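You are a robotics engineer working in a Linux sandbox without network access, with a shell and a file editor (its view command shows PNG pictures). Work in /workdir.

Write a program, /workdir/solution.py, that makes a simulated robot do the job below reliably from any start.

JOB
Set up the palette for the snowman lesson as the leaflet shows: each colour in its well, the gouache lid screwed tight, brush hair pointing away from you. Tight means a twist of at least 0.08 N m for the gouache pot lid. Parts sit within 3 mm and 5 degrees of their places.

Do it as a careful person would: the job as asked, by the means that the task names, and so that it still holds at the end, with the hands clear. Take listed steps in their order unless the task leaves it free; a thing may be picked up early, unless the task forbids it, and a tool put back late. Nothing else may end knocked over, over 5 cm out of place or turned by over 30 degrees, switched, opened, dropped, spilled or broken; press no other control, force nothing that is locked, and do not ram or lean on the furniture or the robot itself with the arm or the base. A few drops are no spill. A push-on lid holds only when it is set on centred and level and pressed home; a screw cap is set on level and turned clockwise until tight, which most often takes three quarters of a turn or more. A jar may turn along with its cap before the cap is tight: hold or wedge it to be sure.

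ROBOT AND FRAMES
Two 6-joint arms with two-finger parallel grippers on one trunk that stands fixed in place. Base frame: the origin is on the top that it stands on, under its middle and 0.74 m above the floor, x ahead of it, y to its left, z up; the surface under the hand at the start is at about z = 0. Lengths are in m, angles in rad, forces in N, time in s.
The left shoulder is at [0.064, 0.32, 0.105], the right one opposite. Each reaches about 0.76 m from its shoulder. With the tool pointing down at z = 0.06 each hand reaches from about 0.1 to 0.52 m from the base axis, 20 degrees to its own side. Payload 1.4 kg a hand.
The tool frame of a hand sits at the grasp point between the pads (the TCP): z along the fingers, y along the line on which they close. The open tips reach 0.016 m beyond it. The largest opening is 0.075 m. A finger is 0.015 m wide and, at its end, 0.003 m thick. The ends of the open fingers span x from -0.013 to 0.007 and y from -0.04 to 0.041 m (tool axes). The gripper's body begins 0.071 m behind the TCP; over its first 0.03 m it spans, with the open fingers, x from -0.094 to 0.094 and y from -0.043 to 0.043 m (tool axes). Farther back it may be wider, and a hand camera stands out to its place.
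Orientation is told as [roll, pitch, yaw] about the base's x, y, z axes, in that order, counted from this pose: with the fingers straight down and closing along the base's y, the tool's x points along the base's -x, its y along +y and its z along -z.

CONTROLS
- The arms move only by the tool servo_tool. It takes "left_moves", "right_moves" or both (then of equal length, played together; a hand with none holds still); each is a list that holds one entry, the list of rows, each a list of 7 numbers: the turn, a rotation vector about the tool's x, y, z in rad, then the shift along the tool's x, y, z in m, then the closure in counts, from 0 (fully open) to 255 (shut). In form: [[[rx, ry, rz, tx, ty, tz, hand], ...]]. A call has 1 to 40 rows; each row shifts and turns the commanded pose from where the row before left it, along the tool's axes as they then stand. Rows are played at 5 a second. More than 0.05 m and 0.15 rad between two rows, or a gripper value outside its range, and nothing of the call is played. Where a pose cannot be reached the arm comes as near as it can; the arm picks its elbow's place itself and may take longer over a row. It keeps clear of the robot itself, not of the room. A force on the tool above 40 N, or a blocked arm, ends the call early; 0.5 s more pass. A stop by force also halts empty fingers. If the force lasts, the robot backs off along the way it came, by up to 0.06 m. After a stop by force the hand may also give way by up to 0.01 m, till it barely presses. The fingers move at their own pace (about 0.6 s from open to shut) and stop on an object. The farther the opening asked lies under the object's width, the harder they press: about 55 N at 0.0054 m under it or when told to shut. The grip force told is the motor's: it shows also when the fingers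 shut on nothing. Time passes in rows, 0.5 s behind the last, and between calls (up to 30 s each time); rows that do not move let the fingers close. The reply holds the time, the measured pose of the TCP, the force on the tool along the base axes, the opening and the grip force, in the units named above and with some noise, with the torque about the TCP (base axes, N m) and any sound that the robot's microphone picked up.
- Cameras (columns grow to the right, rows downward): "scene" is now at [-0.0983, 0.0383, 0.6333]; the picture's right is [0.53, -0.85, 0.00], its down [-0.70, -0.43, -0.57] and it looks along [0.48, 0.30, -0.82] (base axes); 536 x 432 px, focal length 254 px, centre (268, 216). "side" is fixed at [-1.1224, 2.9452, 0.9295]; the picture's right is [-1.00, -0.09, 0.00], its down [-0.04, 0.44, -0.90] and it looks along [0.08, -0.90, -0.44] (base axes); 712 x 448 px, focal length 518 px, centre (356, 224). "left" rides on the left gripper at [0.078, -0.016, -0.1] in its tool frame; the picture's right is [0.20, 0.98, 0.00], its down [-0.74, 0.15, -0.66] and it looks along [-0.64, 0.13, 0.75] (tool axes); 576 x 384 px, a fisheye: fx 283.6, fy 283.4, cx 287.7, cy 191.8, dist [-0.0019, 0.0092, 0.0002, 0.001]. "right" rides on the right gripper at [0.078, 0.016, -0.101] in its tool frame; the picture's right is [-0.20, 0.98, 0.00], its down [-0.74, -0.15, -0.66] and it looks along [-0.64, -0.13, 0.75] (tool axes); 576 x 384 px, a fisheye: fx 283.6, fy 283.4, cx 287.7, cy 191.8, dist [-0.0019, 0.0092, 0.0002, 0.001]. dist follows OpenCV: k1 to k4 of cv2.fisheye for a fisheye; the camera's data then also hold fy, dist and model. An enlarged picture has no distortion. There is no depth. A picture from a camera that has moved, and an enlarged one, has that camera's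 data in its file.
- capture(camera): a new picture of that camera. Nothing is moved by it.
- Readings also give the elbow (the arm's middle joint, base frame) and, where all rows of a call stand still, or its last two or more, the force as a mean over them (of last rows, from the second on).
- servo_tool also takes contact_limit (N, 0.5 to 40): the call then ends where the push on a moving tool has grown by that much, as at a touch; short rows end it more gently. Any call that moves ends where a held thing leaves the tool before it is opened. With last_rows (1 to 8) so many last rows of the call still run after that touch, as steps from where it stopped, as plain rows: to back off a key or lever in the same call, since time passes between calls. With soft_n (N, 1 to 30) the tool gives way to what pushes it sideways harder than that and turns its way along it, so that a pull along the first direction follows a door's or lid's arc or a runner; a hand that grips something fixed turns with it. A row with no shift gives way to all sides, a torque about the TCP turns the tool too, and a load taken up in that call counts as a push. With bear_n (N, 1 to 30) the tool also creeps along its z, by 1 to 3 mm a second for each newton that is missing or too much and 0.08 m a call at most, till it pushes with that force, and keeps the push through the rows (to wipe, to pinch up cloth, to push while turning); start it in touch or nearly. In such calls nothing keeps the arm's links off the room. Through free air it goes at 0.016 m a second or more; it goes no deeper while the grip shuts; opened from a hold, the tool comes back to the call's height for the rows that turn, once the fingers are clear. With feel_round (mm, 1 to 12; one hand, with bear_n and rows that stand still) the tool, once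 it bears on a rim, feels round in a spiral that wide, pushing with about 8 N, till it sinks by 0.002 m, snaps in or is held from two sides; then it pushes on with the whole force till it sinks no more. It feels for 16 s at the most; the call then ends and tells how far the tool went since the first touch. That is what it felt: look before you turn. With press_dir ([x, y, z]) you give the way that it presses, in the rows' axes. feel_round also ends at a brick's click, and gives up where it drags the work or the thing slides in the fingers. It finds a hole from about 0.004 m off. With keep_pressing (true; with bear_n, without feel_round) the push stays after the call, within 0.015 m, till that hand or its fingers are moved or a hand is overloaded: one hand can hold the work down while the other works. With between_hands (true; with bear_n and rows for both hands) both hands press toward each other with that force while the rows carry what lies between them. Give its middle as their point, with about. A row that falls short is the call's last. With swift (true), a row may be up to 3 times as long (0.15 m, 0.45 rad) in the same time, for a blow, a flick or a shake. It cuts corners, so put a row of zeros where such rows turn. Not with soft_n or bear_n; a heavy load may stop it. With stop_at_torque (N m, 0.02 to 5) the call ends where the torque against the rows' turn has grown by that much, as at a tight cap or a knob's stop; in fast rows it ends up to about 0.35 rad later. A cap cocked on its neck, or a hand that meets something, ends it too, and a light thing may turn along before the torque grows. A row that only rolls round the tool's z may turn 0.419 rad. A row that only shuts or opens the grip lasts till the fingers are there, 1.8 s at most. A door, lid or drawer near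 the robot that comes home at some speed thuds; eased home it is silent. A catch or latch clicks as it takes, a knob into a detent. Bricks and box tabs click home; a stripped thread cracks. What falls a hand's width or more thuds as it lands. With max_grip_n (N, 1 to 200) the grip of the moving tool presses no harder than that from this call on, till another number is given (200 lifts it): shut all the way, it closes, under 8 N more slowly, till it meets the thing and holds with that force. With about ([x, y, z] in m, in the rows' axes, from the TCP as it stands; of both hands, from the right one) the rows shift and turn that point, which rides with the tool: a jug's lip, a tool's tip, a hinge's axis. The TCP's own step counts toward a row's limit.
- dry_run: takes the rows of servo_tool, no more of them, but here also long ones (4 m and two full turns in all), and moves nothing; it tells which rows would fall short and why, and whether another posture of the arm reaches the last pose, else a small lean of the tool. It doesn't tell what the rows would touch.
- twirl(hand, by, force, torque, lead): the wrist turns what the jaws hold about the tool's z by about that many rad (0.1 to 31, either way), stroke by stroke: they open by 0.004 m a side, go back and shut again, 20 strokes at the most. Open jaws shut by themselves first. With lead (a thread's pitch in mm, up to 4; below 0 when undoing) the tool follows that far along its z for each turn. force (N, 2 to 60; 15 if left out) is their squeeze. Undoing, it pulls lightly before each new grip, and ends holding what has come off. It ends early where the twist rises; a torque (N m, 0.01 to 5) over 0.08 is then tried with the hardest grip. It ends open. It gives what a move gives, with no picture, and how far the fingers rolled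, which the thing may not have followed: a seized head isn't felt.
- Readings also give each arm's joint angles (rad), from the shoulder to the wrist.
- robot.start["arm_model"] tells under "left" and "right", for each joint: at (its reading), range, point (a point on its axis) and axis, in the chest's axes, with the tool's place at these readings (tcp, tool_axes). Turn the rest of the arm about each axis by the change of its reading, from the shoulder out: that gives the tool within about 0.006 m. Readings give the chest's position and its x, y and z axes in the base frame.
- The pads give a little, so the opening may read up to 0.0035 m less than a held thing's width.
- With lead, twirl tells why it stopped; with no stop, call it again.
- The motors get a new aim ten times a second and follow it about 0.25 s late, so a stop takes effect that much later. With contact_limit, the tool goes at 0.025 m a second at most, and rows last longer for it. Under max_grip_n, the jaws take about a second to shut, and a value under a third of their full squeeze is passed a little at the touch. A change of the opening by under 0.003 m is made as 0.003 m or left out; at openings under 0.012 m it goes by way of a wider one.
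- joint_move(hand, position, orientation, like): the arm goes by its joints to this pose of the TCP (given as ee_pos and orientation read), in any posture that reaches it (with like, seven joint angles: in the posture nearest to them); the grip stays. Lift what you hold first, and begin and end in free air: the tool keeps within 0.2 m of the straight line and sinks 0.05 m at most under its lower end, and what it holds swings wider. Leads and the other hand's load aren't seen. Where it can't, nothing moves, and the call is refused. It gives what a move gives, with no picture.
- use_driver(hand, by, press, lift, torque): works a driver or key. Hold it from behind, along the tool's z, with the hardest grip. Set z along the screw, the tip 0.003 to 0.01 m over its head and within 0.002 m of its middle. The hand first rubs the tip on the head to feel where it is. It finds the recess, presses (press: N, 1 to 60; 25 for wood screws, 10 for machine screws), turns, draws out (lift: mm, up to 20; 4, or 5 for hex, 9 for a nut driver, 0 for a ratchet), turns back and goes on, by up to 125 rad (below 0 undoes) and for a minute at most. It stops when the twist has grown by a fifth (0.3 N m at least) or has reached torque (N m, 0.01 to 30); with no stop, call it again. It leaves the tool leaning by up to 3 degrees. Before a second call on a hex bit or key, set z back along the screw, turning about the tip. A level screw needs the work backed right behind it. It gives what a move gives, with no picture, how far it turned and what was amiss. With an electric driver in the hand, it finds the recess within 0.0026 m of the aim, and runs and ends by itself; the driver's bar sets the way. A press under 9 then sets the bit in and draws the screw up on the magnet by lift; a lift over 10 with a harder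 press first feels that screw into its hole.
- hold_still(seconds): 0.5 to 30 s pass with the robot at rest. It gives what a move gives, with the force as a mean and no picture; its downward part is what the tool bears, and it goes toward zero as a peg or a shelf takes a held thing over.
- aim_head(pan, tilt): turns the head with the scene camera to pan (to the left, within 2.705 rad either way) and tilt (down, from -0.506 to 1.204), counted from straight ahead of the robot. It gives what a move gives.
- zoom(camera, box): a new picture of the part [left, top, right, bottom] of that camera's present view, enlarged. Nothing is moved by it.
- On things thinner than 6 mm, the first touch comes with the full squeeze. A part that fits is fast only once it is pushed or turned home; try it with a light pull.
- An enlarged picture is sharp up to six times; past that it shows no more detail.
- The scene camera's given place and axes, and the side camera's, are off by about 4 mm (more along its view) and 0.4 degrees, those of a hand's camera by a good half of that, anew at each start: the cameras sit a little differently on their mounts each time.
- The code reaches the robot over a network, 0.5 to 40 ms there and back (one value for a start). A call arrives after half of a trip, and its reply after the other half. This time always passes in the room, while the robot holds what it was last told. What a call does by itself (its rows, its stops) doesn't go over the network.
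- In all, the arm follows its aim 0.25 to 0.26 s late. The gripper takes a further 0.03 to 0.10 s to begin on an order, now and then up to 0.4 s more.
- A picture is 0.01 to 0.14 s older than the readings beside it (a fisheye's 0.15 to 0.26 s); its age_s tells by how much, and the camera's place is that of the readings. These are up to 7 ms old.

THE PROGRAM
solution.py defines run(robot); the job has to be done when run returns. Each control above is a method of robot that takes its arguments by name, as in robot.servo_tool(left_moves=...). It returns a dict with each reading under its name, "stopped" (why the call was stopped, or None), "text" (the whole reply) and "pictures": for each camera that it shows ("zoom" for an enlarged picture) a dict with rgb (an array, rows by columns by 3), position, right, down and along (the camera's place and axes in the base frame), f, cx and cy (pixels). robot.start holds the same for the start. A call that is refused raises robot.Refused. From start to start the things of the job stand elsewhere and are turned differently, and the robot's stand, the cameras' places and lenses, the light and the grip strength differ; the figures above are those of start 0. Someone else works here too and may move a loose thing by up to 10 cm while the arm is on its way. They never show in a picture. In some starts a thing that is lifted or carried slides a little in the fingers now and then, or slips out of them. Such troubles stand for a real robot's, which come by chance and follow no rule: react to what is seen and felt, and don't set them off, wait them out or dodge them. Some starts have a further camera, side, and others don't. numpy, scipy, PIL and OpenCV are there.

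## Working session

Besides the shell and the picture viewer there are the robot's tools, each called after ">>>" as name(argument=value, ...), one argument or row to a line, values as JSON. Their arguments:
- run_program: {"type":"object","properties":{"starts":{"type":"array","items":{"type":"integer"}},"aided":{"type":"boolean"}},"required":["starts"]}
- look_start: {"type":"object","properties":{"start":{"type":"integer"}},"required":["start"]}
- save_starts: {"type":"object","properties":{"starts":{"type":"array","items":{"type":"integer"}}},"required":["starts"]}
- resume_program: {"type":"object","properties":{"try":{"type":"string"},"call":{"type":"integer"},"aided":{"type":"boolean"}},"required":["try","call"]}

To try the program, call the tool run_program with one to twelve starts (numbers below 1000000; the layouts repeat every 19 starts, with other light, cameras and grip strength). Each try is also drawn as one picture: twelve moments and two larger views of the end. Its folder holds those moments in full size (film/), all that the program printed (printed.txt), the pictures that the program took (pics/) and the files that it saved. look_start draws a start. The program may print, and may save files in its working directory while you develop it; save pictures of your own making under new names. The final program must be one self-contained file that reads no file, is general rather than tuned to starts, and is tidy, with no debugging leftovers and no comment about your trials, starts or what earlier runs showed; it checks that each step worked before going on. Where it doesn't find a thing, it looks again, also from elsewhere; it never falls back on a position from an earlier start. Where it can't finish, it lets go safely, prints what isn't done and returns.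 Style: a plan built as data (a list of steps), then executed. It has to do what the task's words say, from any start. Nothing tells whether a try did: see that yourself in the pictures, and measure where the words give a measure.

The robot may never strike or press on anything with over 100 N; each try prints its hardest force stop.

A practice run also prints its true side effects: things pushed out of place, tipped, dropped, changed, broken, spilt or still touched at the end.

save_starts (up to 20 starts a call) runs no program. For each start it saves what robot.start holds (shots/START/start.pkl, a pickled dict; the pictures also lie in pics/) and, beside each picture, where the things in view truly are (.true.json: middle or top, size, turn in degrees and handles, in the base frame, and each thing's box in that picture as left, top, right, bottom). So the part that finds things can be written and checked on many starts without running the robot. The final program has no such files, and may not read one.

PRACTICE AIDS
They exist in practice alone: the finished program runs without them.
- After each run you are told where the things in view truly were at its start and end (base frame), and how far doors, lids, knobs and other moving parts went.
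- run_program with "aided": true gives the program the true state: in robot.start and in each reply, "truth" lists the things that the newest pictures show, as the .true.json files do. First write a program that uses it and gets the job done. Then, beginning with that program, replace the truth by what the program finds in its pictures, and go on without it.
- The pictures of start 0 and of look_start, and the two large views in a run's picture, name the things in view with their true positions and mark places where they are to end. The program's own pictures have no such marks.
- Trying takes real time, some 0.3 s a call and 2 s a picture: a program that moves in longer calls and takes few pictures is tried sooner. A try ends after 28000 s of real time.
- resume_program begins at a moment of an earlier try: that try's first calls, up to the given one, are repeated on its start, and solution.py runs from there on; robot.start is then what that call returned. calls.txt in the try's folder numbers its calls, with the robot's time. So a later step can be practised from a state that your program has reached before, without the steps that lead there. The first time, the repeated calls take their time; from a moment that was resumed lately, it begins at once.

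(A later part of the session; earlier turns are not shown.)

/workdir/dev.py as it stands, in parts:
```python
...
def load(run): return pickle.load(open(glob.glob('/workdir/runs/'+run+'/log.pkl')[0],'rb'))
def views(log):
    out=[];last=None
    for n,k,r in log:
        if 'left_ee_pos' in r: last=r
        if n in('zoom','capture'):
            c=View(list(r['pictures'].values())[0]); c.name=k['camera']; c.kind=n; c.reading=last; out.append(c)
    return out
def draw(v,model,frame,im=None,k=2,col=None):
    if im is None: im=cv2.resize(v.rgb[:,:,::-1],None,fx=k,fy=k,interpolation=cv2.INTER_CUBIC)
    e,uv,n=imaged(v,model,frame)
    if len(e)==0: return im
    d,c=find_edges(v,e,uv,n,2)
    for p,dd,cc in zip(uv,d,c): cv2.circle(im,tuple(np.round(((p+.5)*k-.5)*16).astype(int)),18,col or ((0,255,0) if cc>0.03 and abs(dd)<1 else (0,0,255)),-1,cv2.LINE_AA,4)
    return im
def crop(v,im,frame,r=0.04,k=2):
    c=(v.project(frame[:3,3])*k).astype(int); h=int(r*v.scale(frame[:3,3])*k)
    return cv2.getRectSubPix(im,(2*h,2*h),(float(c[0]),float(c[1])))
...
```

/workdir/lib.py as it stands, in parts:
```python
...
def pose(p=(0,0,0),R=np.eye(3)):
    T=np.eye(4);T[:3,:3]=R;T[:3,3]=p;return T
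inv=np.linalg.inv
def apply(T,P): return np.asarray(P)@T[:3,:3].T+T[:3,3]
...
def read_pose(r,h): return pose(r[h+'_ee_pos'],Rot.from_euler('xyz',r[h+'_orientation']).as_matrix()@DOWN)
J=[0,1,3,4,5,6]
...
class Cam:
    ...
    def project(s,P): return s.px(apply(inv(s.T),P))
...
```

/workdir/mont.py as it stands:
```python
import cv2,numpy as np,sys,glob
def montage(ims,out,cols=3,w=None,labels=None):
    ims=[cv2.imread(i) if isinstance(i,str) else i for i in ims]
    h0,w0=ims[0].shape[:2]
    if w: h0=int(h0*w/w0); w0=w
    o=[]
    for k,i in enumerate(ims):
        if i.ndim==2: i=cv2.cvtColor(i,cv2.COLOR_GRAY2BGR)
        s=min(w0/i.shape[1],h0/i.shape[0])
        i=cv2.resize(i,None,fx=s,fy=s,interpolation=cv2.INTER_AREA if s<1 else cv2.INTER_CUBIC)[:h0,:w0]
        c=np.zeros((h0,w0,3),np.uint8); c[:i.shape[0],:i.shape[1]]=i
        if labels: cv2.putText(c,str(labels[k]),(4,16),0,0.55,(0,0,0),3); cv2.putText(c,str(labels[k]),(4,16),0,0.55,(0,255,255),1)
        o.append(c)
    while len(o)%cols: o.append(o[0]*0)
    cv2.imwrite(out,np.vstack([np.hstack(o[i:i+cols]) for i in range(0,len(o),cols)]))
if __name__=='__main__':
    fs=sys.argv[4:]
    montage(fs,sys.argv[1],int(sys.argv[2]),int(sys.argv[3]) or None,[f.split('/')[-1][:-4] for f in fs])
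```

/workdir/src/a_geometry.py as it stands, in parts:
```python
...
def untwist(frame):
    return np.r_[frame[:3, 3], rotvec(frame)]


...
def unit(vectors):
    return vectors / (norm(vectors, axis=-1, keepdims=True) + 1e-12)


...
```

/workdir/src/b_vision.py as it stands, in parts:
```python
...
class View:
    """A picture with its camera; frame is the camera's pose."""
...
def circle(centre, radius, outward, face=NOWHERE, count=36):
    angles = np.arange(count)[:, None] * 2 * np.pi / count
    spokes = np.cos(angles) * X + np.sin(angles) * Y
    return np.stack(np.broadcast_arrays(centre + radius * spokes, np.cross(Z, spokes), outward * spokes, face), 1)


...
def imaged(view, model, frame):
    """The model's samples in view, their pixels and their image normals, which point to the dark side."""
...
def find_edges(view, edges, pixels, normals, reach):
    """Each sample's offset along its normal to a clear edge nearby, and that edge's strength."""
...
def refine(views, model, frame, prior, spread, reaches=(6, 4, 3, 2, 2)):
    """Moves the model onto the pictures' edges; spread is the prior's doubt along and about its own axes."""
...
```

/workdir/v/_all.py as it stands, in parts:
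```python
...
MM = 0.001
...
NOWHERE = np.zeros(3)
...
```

View /workdir/start0/pics/000_scene.png

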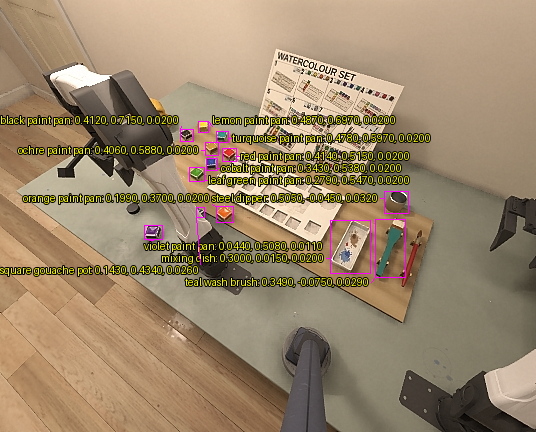

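```bash
cd /workdir && cat t6.py && ls v && ls runs/*/ && ls runs/004_start13/pics | head -60 && python3 -c "
import pickle
t=pickle.load(open('truth.pkl','rb'))
for k,v in t[0].items(): print(k,v)
"
```

```text
from dev import *
V=views(load('006*'))
top=lambda h,z,o:(lambda eye:rectangle(z*Z,h*X,h*Y,o,corner=.003))
ims=[]
ring=lambda eye:np.concatenate([top(.0168,0,1)(eye),top(.0156,0,-1)(eye)])
for i,p in((0,[.209,.052,.031]),(1,[.273,.168,.031])):
    v=V[i]; c=scan(v,ring,[pose(np.array(p)+[0,0,dz],rot(a*Z)) for a in np.arange(0,90,4)*DEG for dz in(-.005,0,.005)],0.025)
    f=max((refine([v],ring,k,k,[.02]*3+[.2]*3) for k in c),key=lambda f:f.score); print(f.score,f.frame[:3,3],tilt_of(f.frame)/DEG)
    ims.append(plane(v,f.frame,X,Y,(-.022,.022),(-.022,.022)))
    eye=inv(f.frame)@v.frame[:,3]; n=max((X,-X,Y,-Y),key=lambda n:n@eye[:3])
    ims.append(plane(v,f.frame@pose(n*.017),np.cross(Z,n),Z,(-.022,.022),(-.033,.011)))
# pot: label as the reference
v=V[2]
lab=lambda eye:np.concatenate([circle(.046*Z,.014,1),rectangle(NOWHERE+.018*X+.0155*Z,.015*Y,.012*Z,-1)])
c=scan(v,lab,[pose([.081,.109,dz],rot(a*Z)) for a in np.arange(90,180,4)*DEG for dz in(-.005,0,.005)],0.025)
f=max((refine([v],lab,k,k,[.02,.02,.002]+[.03,.03,.2]) for k in c),key=lambda f:f.score); print(f.score,f.frame[:3,3],tilt_of(f.frame)/DEG)
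ims.append(crop(v,draw(v,lab,f.frame),f.frame@pose(.023*Z)))
ims.append(plane(v,f.frame@pose(X*.018),Y,Z,(-.022,.022),(-.004,.04),gain=1.6))
ims.append(plane(v,f.frame@pose(Z*.046),X,Y,(-.022,.022),(-.022,.022),gain=1.4))
ims.append(plane(v,f.frame@pose(X*.014),Y,Z,(-.022,.022),(.01,.054),gain=1.6))
montage(ims,'v/a.png',4)
_all.py
a.png
b.png
c.png
d.png
fits.pkl
m0.png
m1.png
m2.png
m3.png
runs/002_start0/:
calls.txt
film
film.png
pics
printed.txt
solution.py

runs/003_start0/:
calls.txt
film
film.png
log.pkl
pics
printed.txt
solution.py

runs/004_start0/:
calls.txt
film
film.png
log.pkl
pics
printed.txt
solution.py

runs/004_start13/:
calls.txt
film
film.png
log.pkl
pics
printed.txt
solution.py

runs/005_start2/:
calls.txt
film
film.png
log.pkl
pics
printed.txt
solution.py

runs/006_start2/:
calls.txt
film
film.png
log.pkl
pics
printed.txt
solution.py
000_left.json
000_left.png
000_right.json
000_right.png
000_scene.json
000_scene.png
000_side.json
000_side.png
008_scene.json
008_scene.png
009_zoom.json
009_zoom.png
010_zoom.json
010_zoom.png
011_zoom.json
011_zoom.png
012_zoom.json
012_zoom.png
013_zoom.json
013_zoom.png
014_zoom.json
014_zoom.png
ochre paint pan {'name': 'ochre paint pan', 'centre': [0.406, 0.588, 0.02], 'size': [0.034, 0.034, 0.022], 'yaw': 161.0, 'tilt': 0, 'foot_top_z': [0.009, 0.031], 'box': [194, 262, 225, 290]}
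orange paint pan {'name': 'orange paint pan', 'centre': [0.199, 0.37, 0.02], 'size': [0.034, 0.034, 0.022], 'yaw': -99.0, 'tilt': 0, 'foot_top_z': [0.009, 0.031], 'box': [23, 119, 62, 166]}
lemon paint pan {'name': 'lemon paint pan', 'centre': [0.487, 0.697, 0.02], 'size': [0.034, 0.034, 0.022], 'yaw': 43.0, 'tilt': 0, 'foot_top_z': [0.009, 0.031], 'box': [256, 297, 282, 317]}
leaf green paint pan {'name': 'leaf green paint pan', 'centre': [0.279, 0.547, 0.02], 'size': [0.034, 0.034, 0.022], 'yaw': -1.0, 'tilt': 0, 'foot_top_z': [0.009, 0.031]}
turquoise paint pan {'name': 'turquoise paint pan', 'centre': [0.478, 0.597, 0.02], 'size': [0.034, 0.034, 0.022], 'yaw': 114.0, 'tilt': 0, 'foot_top_z': [0.009, 0.031], 'box': [200, 285, 228, 306]}
cobalt paint pan {'name': 'cobalt paint pan', 'centre': [0.343, 0.538, 0.02], 'size': [0.034, 0.034, 0.022], 'yaw': 130.0, 'tilt': 0, 'foot_top_z': [0.009, 0.031]}
violet paint pan {'name': 'violet paint pan', 'centre': [0.044, 0.508, 0.011], 'size': [0.034, 0.034, 0.022], 'yaw': 30.0, 'tilt': 0, 'foot_top_z': [0.0, 0.022], 'box': [91, -34, 175, 40]}
grey paint pan {'name': 'grey paint pan', 'centre': [0.331, 0.726, 0.02], 'size': [0.034, 0.034, 0.022], 'yaw': 119.0, 'tilt': 0, 'foot_top_z': [0.009, 0.031], 'box': [295, 256, 325, 284]}
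sienna paint pan {'name': 'sienna paint pan', 'centre': [0.234, 0.66, 0.02], 'size': [0.034, 0.034, 0.022], 'yaw': -24.0, 'tilt': 0, 'foot_top_z': [0.009, 0.031], 'box': [256, 196, 299, 238]}
red paint pan {'name': 'red paint pan', 'centre': [0.414, 0.515, 0.02], 'size': [0.034, 0.034, 0.022], 'yaw': 81.0, 'tilt': 0, 'foot_top_z': [0.009, 0.031]}
rose paint pan {'name': 'rose paint pan', 'centre': [0.099, 0.429, 0.011], 'size': [0.034, 0.034, 0.022], 'yaw': 43.0, 'tilt': 0, 'foot_top_z': [0.0, 0.022], 'box': [35, 27, 97, 95]}
black paint pan {'name': 'black paint pan', 'centre': [0.412, 0.715, 0.02], 'size': [0.034, 0.034, 0.022], 'yaw': 166.0, 'tilt': 0, 'foot_top_z': [0.009, 0.031], 'box': [274, 280, 303, 304]}
mixing dish {'name': 'mixing dish', 'centre': [0.3, 0.015, 0.02], 'size': [0.15, 0.056, 0.021], 'yaw': 0.0, 'tilt': 0, 'foot_top_z': [0.009, 0.03], 'box': [-39, 170, -29, 193]}
steel dipper {'name': 'steel dipper', 'centre': [0.505, -0.045, 0.032], 'size': [0.05, 0.05, 0.046], 'yaw': -94.0, 'tilt': 0, 'foot_top_z': [0.009, 0.055], 'box': [-39, 209, -14, 240]}
square gouache pot {'name': 'square gouache pot', 'centre': [0.143, 0.434, 0.026], 'size': [0.036, 0.036, 0.046], 'yaw': -79.0, 'tilt': 62, 'foot_top_z': [-0.001, 0.053], 'box': [39, 76, 101, 142]}
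teal wash brush {'name': 'teal wash brush', 'centre': [0.349, -0.075, 0.029], 'size': [0.198, 0.03, 0.009], 'yaw': 0.0, 'tilt': 0, 'foot_top_z': [0.025, 0.034]}
```

```bash
cd /workdir && ls runs/004_start13/pics/*.png runs/004_start0/pics/*.png runs/005_start2/pics/*.png runs/006_start2/pics/*.png runs/003_start0/pics/*.png | tr '\n' ' ' && python3 mont.py v/a.png 3 536 runs/004_start13/pics/0{08,09,10,11,12,13}*.png && cat runs/004_start13/solution.py
```

```text
runs/003_start0/pics/000_left.png runs/003_start0/pics/000_right.png runs/003_start0/pics/000_scene.png runs/003_start0/pics/000_side.png runs/003_start0/pics/027_left.png runs/003_start0/pics/029_left.png runs/003_start0/pics/032_left.png runs/003_start0/pics/034_left.png runs/003_start0/pics/037_left.png runs/003_start0/pics/039_left.png runs/003_start0/pics/042_left.png runs/003_start0/pics/044_left.png runs/003_start0/pics/047_left.png runs/003_start0/pics/049_left.png runs/003_start0/pics/052_left.png runs/003_start0/pics/054_left.png runs/003_start0/pics/055_zoom.png runs/004_start0/pics/000_left.png runs/004_start0/pics/000_right.png runs/004_start0/pics/000_scene.png runs/004_start0/pics/000_side.png runs/004_start0/pics/005_scene.png runs/004_start0/pics/006_zoom.png runs/004_start0/pics/007_zoom.png runs/004_start0/pics/008_zoom.png runs/004_start0/pics/009_zoom.png runs/004_start0/pics/010_zoom.png runs/004_start0/pics/011_zoom.png runs/004_start13/pics/000_left.png runs/004_start13/pics/000_right.png runs/004_start13/pics/000_scene.png runs/004_start13/pics/000_side.png runs/004_start13/pics/008_scene.png runs/004_start13/pics/009_zoom.png runs/004_start13/pics/010_zoom.png runs/004_start13/pics/011_zoom.png runs/004_start13/pics/012_zoom.png runs/004_start13/pics/013_zoom.png runs/004_start13/pics/014_zoom.png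 runs/005_start2/pics/000_left.png runs/005_start2/pics/000_right.png runs/005_start2/pics/000_scene.png runs/005_start2/pics/000_side.png runs/005_start2/pics/010_scene.png runs/005_start2/pics/011_zoom.png runs/005_start2/pics/012_zoom.png runs/005_start2/pics/013_zoom.png runs/005_start2/pics/014_zoom.png runs/005_start2/pics/015_zoom.png runs/005_start2/pics/016_zoom.png runs/005_start2/pics/017_zoom.png runs/005_start2/pics/022_right.png runs/005_start2/pics/023_zoom.png runs/005_start2/pics/025_right.png runs/005_start2/pics/026_zoom.png runs/005_start2/pics/029_right.png runs/005_start2/pics/030_zoom.png runs/005_start2/pics/032_right.png runs/005_start2/pics/033_zoom.png runs/005_start2/pics/035_right.png runs/005_start2/pics/036_zoom.png runs/005_start2/pics/039_right.png runs/005_start2/pics/040_zoom.png runs/005_start2/pics/042_right.png runs/005_start2/pics/043_zoom.png runs/005_start2/pics/046_right.png runs/005_start2/pics/047_zoom.png runs/005_start2/pics/049_right.png runs/005_start2/pics/050_zoom.png runs/005_start2/pics/051_right.png runs/005_start2/pics/052_zoom.png runs/005_start2/pics/057_scene.png runs/005_start2/pics/058_zoom.png runs/005_start2/pics/061_scene.png runs/005_start2/pics/062_zoom.png runs/005_start2/pics/066_scene.png runs/005_start2/pics/067_zoom.png runs/005_start2/pics/074_left.png runs/005_start2/pics/075_zoom.png runs/005_start2/pics/077_left.png runs/005_start2/pics/078_zoom.png runs/006_start2/pics/000_left.png runs/006_start2/pics/000_right.png runs/006_start2/pics/000_scene.png runs/006_start2/pics/000_side.png runs/006_start2/pics/002_zoom.png runs/006_start2/pics/004_zoom.png runs/006_start2/pics/007_zoom.png runs/006_start2/pics/009_zoom.png runs/006_start2/pics/011_zoom.png runs/006_start2/pics/014_zoom.png runs/006_start2/pics/016_zoom.png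 runs/006_start2/pics/019_zoom.png runs/006_start2/pics/020_right.png runs/006_start2/pics/022_right.png runs/006_start2/pics/033_right.png runs/006_start2/pics/043_right.png runs/006_start2/pics/045_right.png import sys; sys.path.insert(0,'/workdir')
from lib import *
def run(robot):
    d=Dev(robot)
    off=[t for t in robot.start['truth']['things'] if 'brush' in t['name']] if isinstance(robot.start['truth'],dict) else [t for t in robot.start['truth'] if 'brush' in t['name']]
    off=off[0]['centre'][1]+0.075
    def polar(h,az,r,z):
        k=d.kin[h]; return down([k.base[0]+r*np.cos(az),k.base[1]+r*np.sin(az),z],az,lean=0.3)
    def azim(h):
        v=d.cmd[h][:2,3]-d.kin[h].base; return np.arctan2(v[1],v[0])
    d.go('left',polar('left',azim('left'),0.28,0.17)); d.go('left',polar('left',2.5,0.28,0.17))
    if off<-0.3:
        d.go('right',polar('right',0,0.28,0.17)); d.go('right',polar('right',-2.5,0.28,0.17))
    def view(c,r):
        c=np.array(c)+[0,off,0]
        v=c-[-0.09,0,0.63]
        d.call('aim_head',pan=float(np.arctan2(v[1],v[0])),tilt=float(min(1.2,np.arctan2(-v[2],np.hypot(v[0],v[1])))))
        cam=Cam(d.call('capture',camera='scene')['pictures']['scene']) if not hasattr(d,'f') else None
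        return cam
    v=np.array([0.3,0.33+off,0])-[-0.09,0,0.63]
    d.call('aim_head',pan=float(np.arctan2(v[1],v[0])),tilt=1.1)
    cam=Cam(d.call('capture',camera='scene')['pictures']['scene'])
    for (x0,x1,y0,y1,z) in [(0.27,0.58,0.46,0.8,0.02),(-0.02,0.3,0.52,0.8,0.02),(-0.02,0.3,0.28,0.56,0.02),(0.24,0.47,0.06,0.49,0.02),(0.2,0.55,-0.18,0.09,0.02),(0.56,0.62,0.1,0.3,0.06)]:
        uv=cam.project([[x,y+off,z] for x in(x0,x1) for y in(y0,y1)])
        box=[*np.maximum(uv.min(0),0),*np.minimum(uv.max(0),[535,431])]
        try:
            r=d.call('zoom',camera='scene',box=[int(b) for b in box]); print(box,r['text'])
        except robot.Refused as e: print(e)
    d.save()
```

View /workdir/v/a.png

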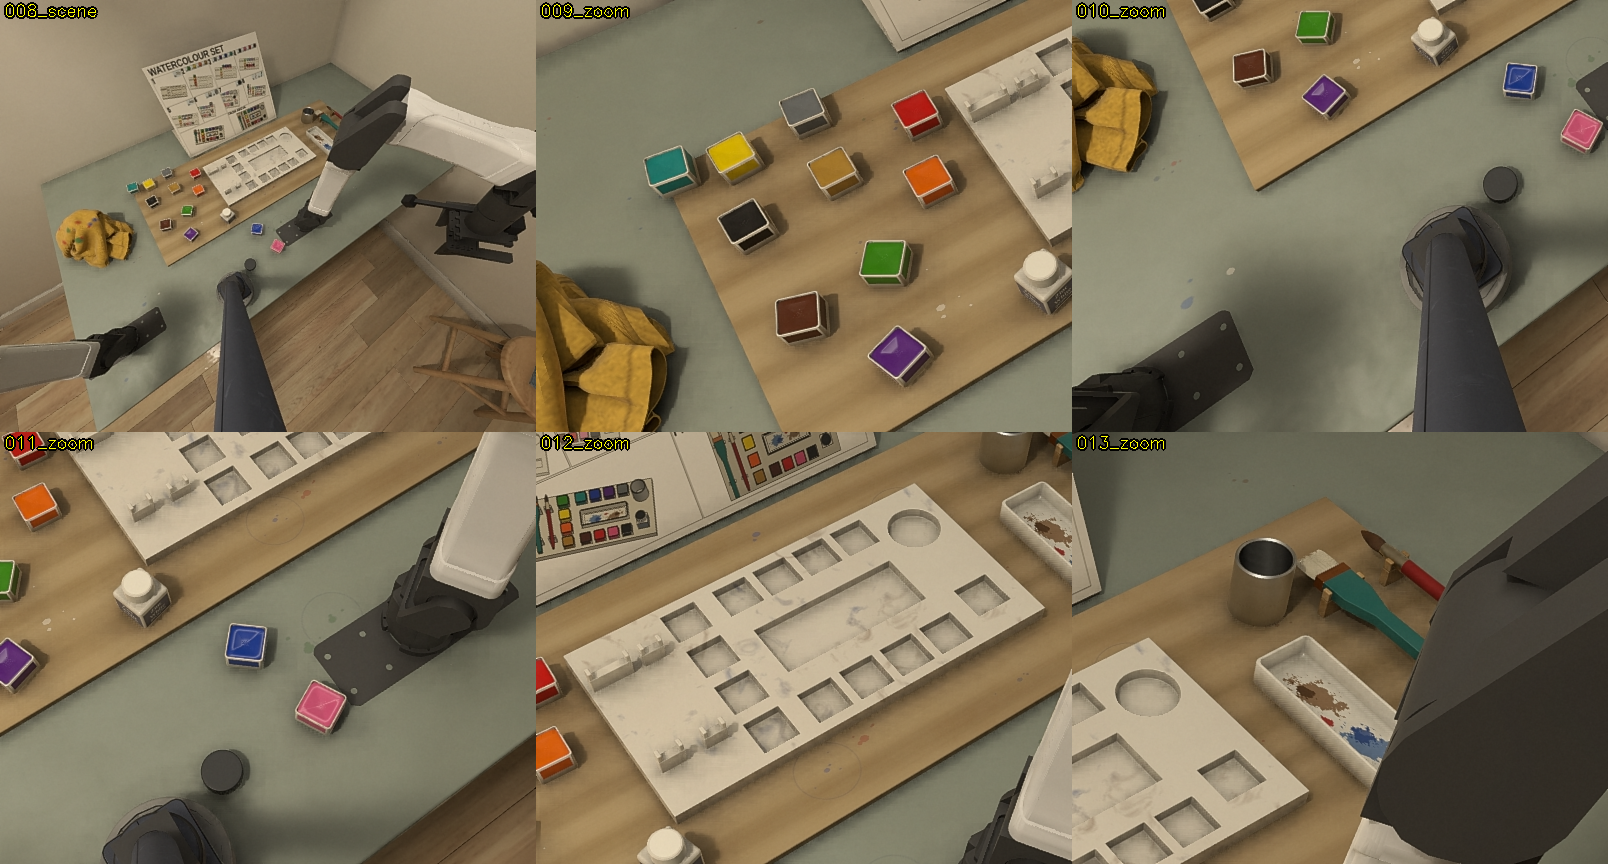

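```bash
cd /workdir && python3 mont.py v/a.png 4 420 runs/005_start2/pics/0{22,23,25,26,29,30,32,33,35,36,39,40,42,43,46,47}*.png && python3 mont.py v/b.png 4 420 runs/006_start2/pics/0{02,04,07,09,11,14,16,19,20,22,33,43}*.png
```

```text
(no output)
```

View /workdir/v/a.png

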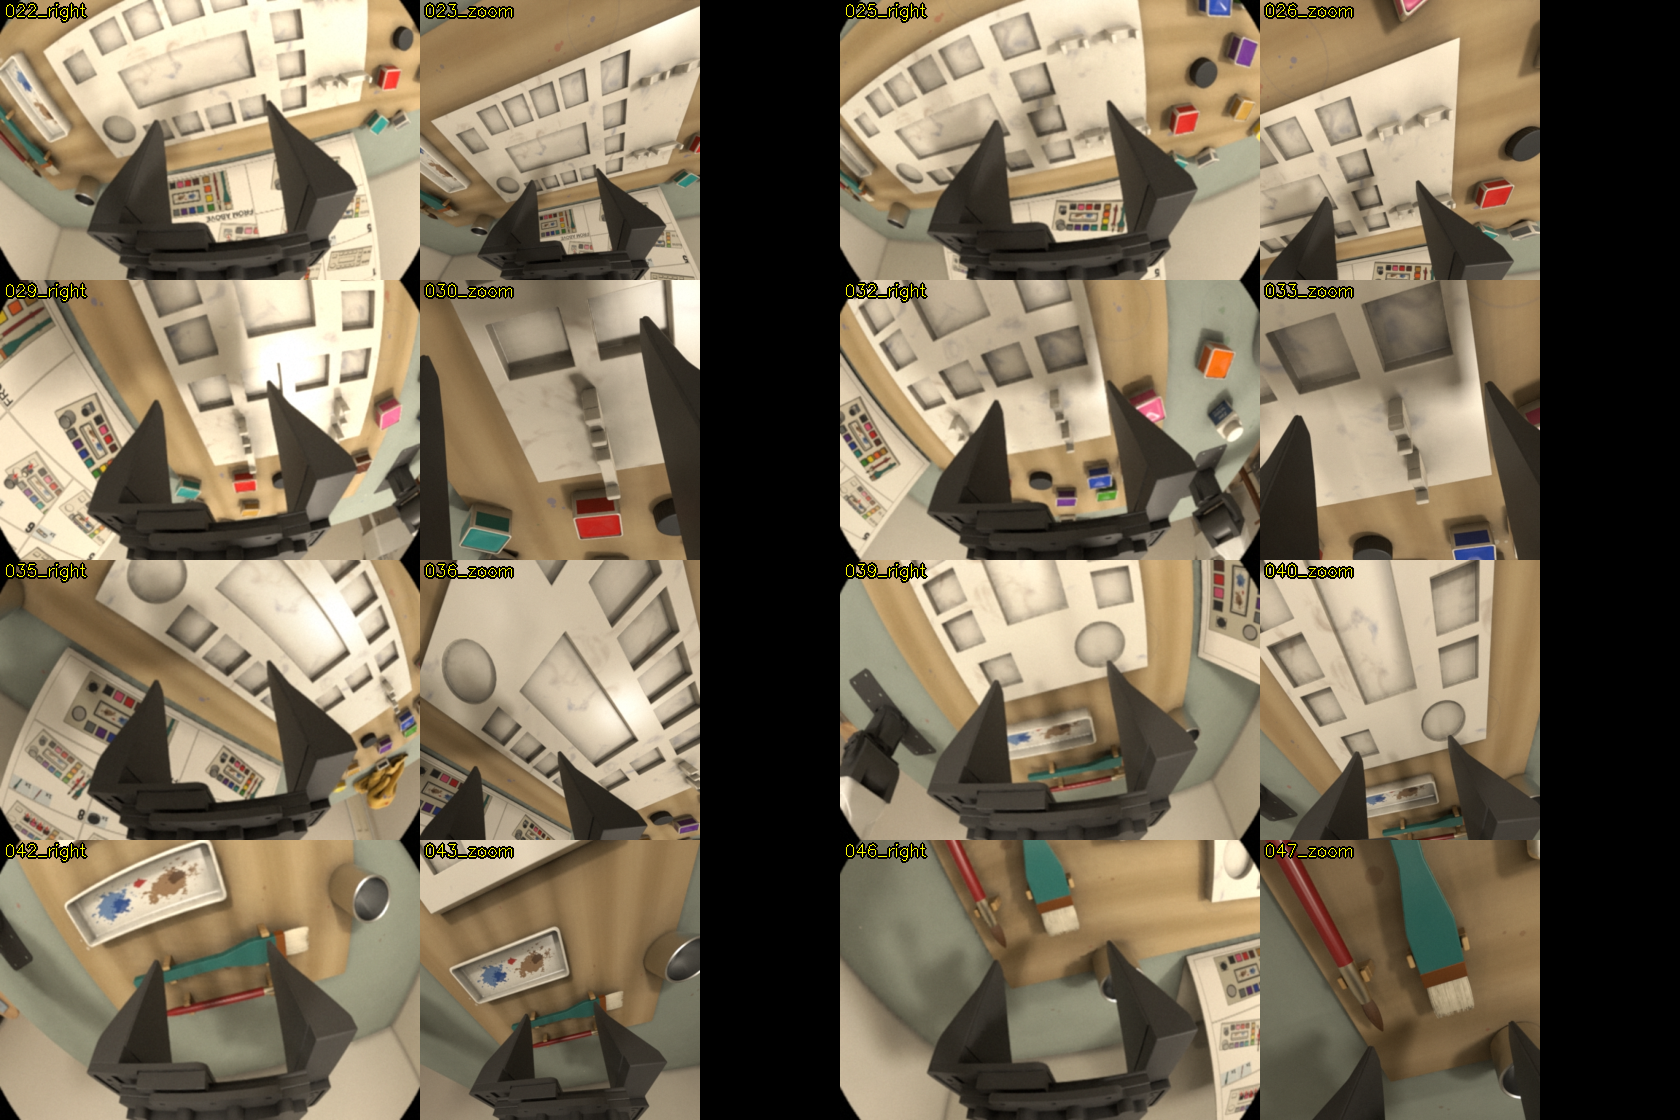

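View /workdir/v/b.png

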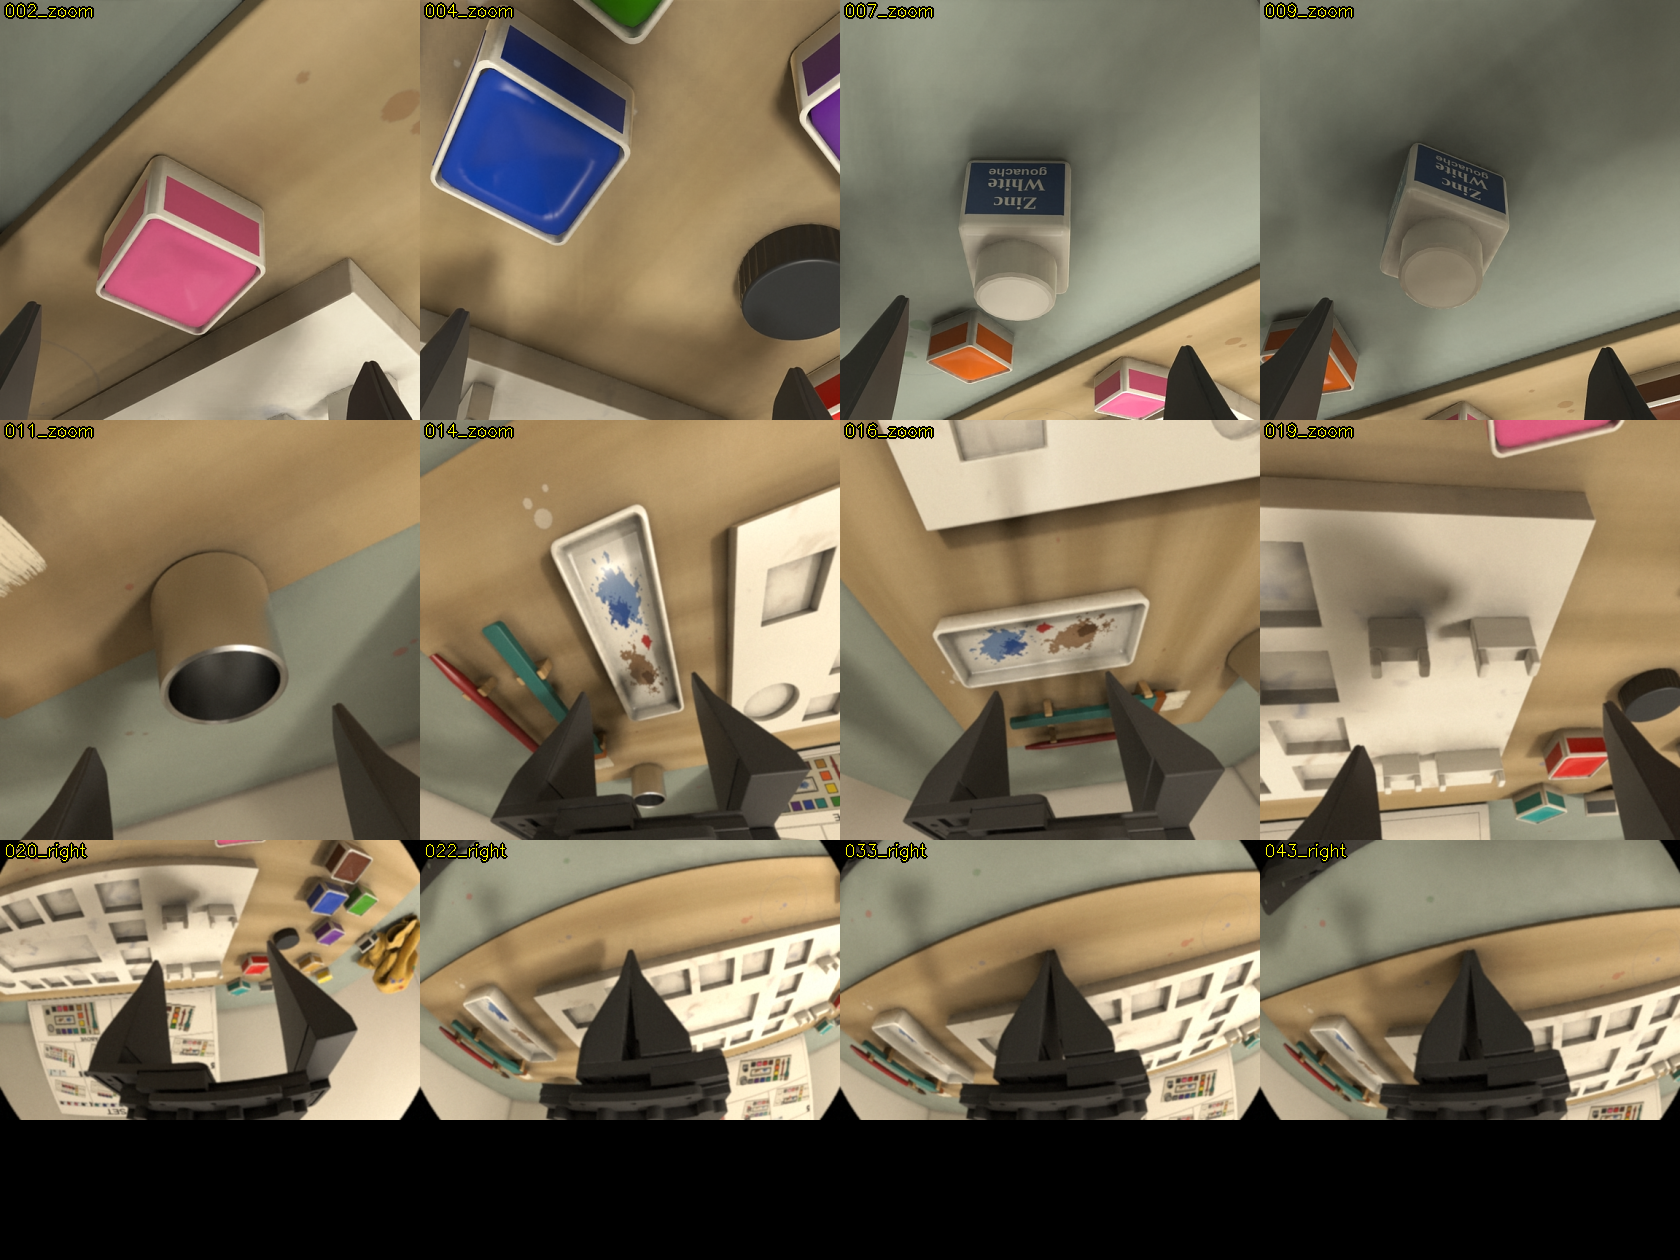

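```bash
cd /workdir && cat > t7.py <<'E'
from dev import *
from lib import read_pose
ims=[]
for run,idx in (('006*',[0,4,5,6]),):
    V=views(load(run))
    for i in idx:
        v=V[i]; T=read_pose(v.reading,v.name); w=v.reading[v.name+'_width']
        for s in(-1,1):
            im=cv2.resize(np.clip(255*(v.rgb[:,:,::-1]/255.)**0.6,0,255).astype(np.uint8),None,fx=3,fy=3,interpolation=cv2.INTER_CUBIC)
            P=np.array([[-.044,0,-.036],[-.007,0,.015],[.007,0,.015],[.007,.003,.015],[.01,.018,-.04]])*[1,s,1]+[0,s*w/2,0]
            uv=v.project(apply(T,P))
            for p in uv: cv2.circle(im,tuple(((p+.5)*3).astype(int)),3,(0,0,255),-1)
            ims.append(crop(v,im,T@pose([0,s*(w/2+.003),-.005]),0.026,3))
montage(ims,'v/a.png',4,400)
E
python3 t7.py
```

```text
(no output)
```

View /workdir/v/a.png

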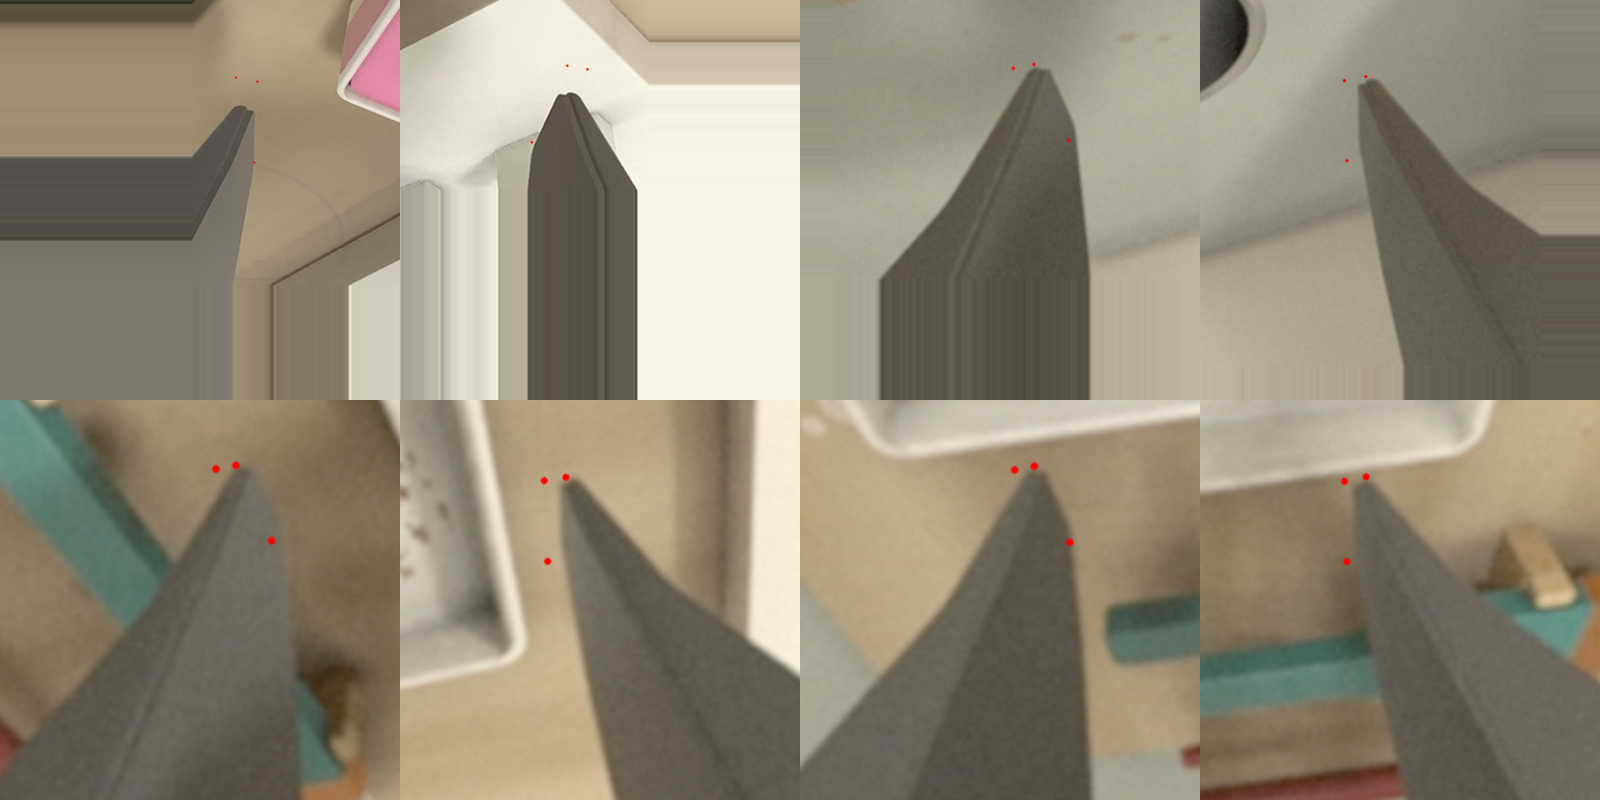

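>>> save_starts(
  starts=[19,20,21,22,23,24,25,26,27,28,29,30,31,32,33,34,35,36,37],
)

```text
shots/19: start.pkl, pics/000_scene.true.json, pics/000_right.true.json, pics/000_left.true.json, pics/000_side.true.json
shots/20: start.pkl, pics/000_scene.true.json, pics/000_right.true.json, pics/000_left.true.json, pics/000_side.true.json
shots/21: start.pkl, pics/000_scene.true.json, pics/000_right.true.json, pics/000_left.true.json, pics/000_side.true.json
shots/22: start.pkl, pics/000_scene.true.json, pics/000_right.true.json, pics/000_left.true.json, pics/000_side.true.json
shots/23: start.pkl, pics/000_scene.true.json, pics/000_right.true.json, pics/000_left.true.json, pics/000_side.true.json
shots/24: start.pkl, pics/000_scene.true.json, pics/000_right.true.json, pics/000_left.true.json, pics/000_side.true.json
shots/25: start.pkl, pics/000_scene.true.json, pics/000_right.true.json, pics/000_left.true.json, pics/000_side.true.json
shots/26: start.pkl, pics/000_scene.true.json, pics/000_right.true.json, pics/000_left.true.json, pics/000_side.true.json
shots/27: start.pkl, pics/000_scene.true.json, pics/000_right.true.json, pics/000_left.true.json, pics/000_side.true.json
shots/28: start.pkl, pics/000_scene.true.json, pics/000_right.true.json, pics/000_left.true.json, pics/000_side.true.json
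shots/29: start.pkl, pics/000_scene.true.json, pics/000_right.true.json, pics/000_left.true.json, pics/000_side.true.json
shots/30: start.pkl, pics/000_scene.true.json, pics/000_right.true.json, pics/000_left.true.json, pics/000_side.true.json
shots/31: start.pkl, pics/000_scene.true.json, pics/000_right.true.json, pics/000_left.true.json, pics/000_side.true.json
shots/32: start.pkl, pics/000_scene.true.json, pics/000_right.true.json, pics/000_left.true.json, pics/000_side.true.json
shots/33: start.pkl, pics/000_scene.true.json, pics/000_right.true.json, pics/000_left.true.json, pics/000_side.true.json
shots/34: start.pkl, pics/000_scene.true.json, pics/000_right.true.json, pics/000_left.true.json, pics/000_side.true.json
shots/35: start.pkl, pics/000_scene.true.json, pics/000_right.true.json, pics/000_left.true.json, pics/000_side.true.json
shots/36: start.pkl, pics/000_scene.true.json, pics/000_right.true.json, pics/000_left.true.json, pics/000_side.true.json
shots/37: start.pkl, pics/000_scene.true.json, pics/000_right.true.json, pics/000_left.true.json, pics/000_side.true.json
```

```bash
cd /workdir && cat > t7.py <<'E'
from dev import *
from lib import read_pose
from scipy.optimize import least_squares
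data=[]
for s in range(38):
    st=pickle.load(open(f'shots/{s}/start.pkl','rb'))
    for h in('left','right'):
        data.append((View(st['pictures'][h]),read_pose(st,h),st[h+'_width'],h))
print(inv(data[0][1])@data[0][0].frame); print(inv(data[2][1])@data[2][0].frame)
def verts(p):
    return np.array([[p[0],0,-36],[p[1],0,p[2]],[p[3],0,p[4]],[p[3],p[5],p[4]],[p[6],p[7],p[8]],[p[9],p[10],-45]])*MM
p0=np.array([-44,-7,15,7,15,2,8,7,-15,10,20.]); sp=np.array([5,2,2,1,1,1,3,5,8,4,8.])
def model(p,w):
    P=verts(p); out=[]
    for s in(-1,1):
        Q=(P+[0,w/2,0])*[1,s,1]
        for i,dark,st in((0,s*Y,2),(1,s*Y-Z*0.3,1.2),(2,-Z,.5),(3,-s*Y,2),(4,-s*Y,2)):
            n=[25,10,2,15,15][i]; sh=(np.arange(n)[:,None]+.5)/n*.9+.05
            out.append(np.stack(np.broadcast_arrays(Q[i]+sh*(Q[i+1]-Q[i]),unit(Q[i+1]-Q[i]),dark,NOWHERE),1))
    return np.concatenate(out)
p=p0.copy(); fr=[d[1] for d in data]
for it in range(5):
    obs=[]; sc=[]
    for k,(v,T,w,h) in enumerate(data):
        E=model(p,w); f=refine([v],lambda e:E,fr[k],T,[.003]*3+[.004]*3,reaches=(12,8,5,3) if it<2 else (4,3,2)); fr[k]=f.frame; sc.append(f.score)
        e,uv,n=imaged(v,lambda e:E,f.frame)
        if len(e)!=len(E): continue
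        o,c=find_edges(v,e,uv,n,4 if it<2 else 2)
        obs.append((k,uv+o[:,None]*n,n,np.minimum(c/.06,1)))
    def res(x):
        r=[(x[:11]-p0)/sp]
        for j,(k,aim,n,tr) in enumerate(obs):
            v,T,w,h=data[k]; F=fr[k].copy(); F[:3,3]=T[:3,3]+T[:3,:3]@x[11+3*j:14+3*j]*MM
            r+=[((v.project(apply(F,model(x[:11],w)[:,0]))-aim)*n).sum(1)*tr/0.7,x[11+3*j:14+3*j]/2.2]
        return np.concatenate(r)
    x0=np.r_[p,np.concatenate([untwist(inv(data[k][1])@fr[k])[:3]/MM for k,*_ in obs])]
    import scipy.sparse as S
    m=len(E)+3; J=S.lil_matrix((11+m*len(obs),len(x0))); J[:,:11]=1
    for j in range(len(obs)): J[11+m*j:11+m*(j+1),11+3*j:14+3*j]=1
    r=least_squares(res,x0,loss='soft_l1',jac_sparsity=J,max_nfev=15); p=r.x[:11]
    off=r.x[11:].reshape(-1,3)
    print(it,p.round(2),'score',np.mean(sc).round(2),np.min(sc).round(2),'off mean',off.mean(0).round(2),off.std(0).round(2),np.abs(off).max(0).round(1))
print([off[[data[k][3]==h for k,*_ in obs]].mean(0).round(2) for h in('left','right')])
ims=[crop(data[k][0],draw(data[k][0],lambda e:model(p,data[k][2]),fr[k],k=3),data[k][1]@pose([0,0,-.01]),.055,3) for k in np.argsort(sc)[[0,1,2,40]]]
montage(ims,'v/a.png',4,400)
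E
time python3 t7.py
```

```text
[[ 0.20051515 -0.73899582 -0.64317871  0.07774205]
 [ 0.9796906   0.15125639  0.13163522 -0.01573668]
 [ 0.00000701 -0.65651099  0.75431646 -0.10110401]
 [ 0.          0.          0.          1.        ]]
[[ 0.20374181 -0.73764782 -0.64371187  0.07895802]
 [ 0.97902355  0.15252197  0.13509232 -0.01552911]
 [-0.00147036 -0.65773303  0.75324969 -0.10136389]
 [ 0.          0.          0.          1.        ]]
0 [-42.55  -6.93  14.82   6.47  15.01   2.53   7.85   6.69 -14.2    7.55  20.06] score 0.7 0.29 off mean [ 0.01 -0.4  -0.19] [2.17 1.27 2.36] [6.5 3.5 5.5]
1 [-42.41  -6.72  14.76   6.49  14.76   2.56   7.94   6.54 -13.96   7.96  19.45] score 0.88 0.76 off mean [ 0.05 -0.42 -0.03] [2.24 1.31 2.35] [6.5 3.8 5.7]
2 [-42.36  -6.65  14.83   6.49  14.74   2.57   8.03   6.48 -14.07   8.17  19.22] score 0.89 0.77 off mean [ 0.04 -0.42 -0.02] [2.24 1.31 2.35] [6.5 3.8 5.8]
3 [-42.33  -6.63  14.87   6.49  14.74   2.57   8.07   6.46 -14.12   8.28  19.09] score 0.89 0.77 off mean [ 0.05 -0.42 -0.02] [2.24 1.31 2.35] [6.5 3.8 5.7]
4 [-42.32  -6.62  14.89   6.48  14.74   2.57   8.09   6.44 -14.16   8.34  19.02] score 0.9 0.77 off mean [ 0.05 -0.42 -0.02] [2.24 1.31 2.35] [6.5 3.8 5.7]
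[array([-0.23, -0.42, -0.56]), array([ 0.32, -0.42,  0.53])]
real	0m13.376s
user	0m15.648s
sys	0m0.456s
```

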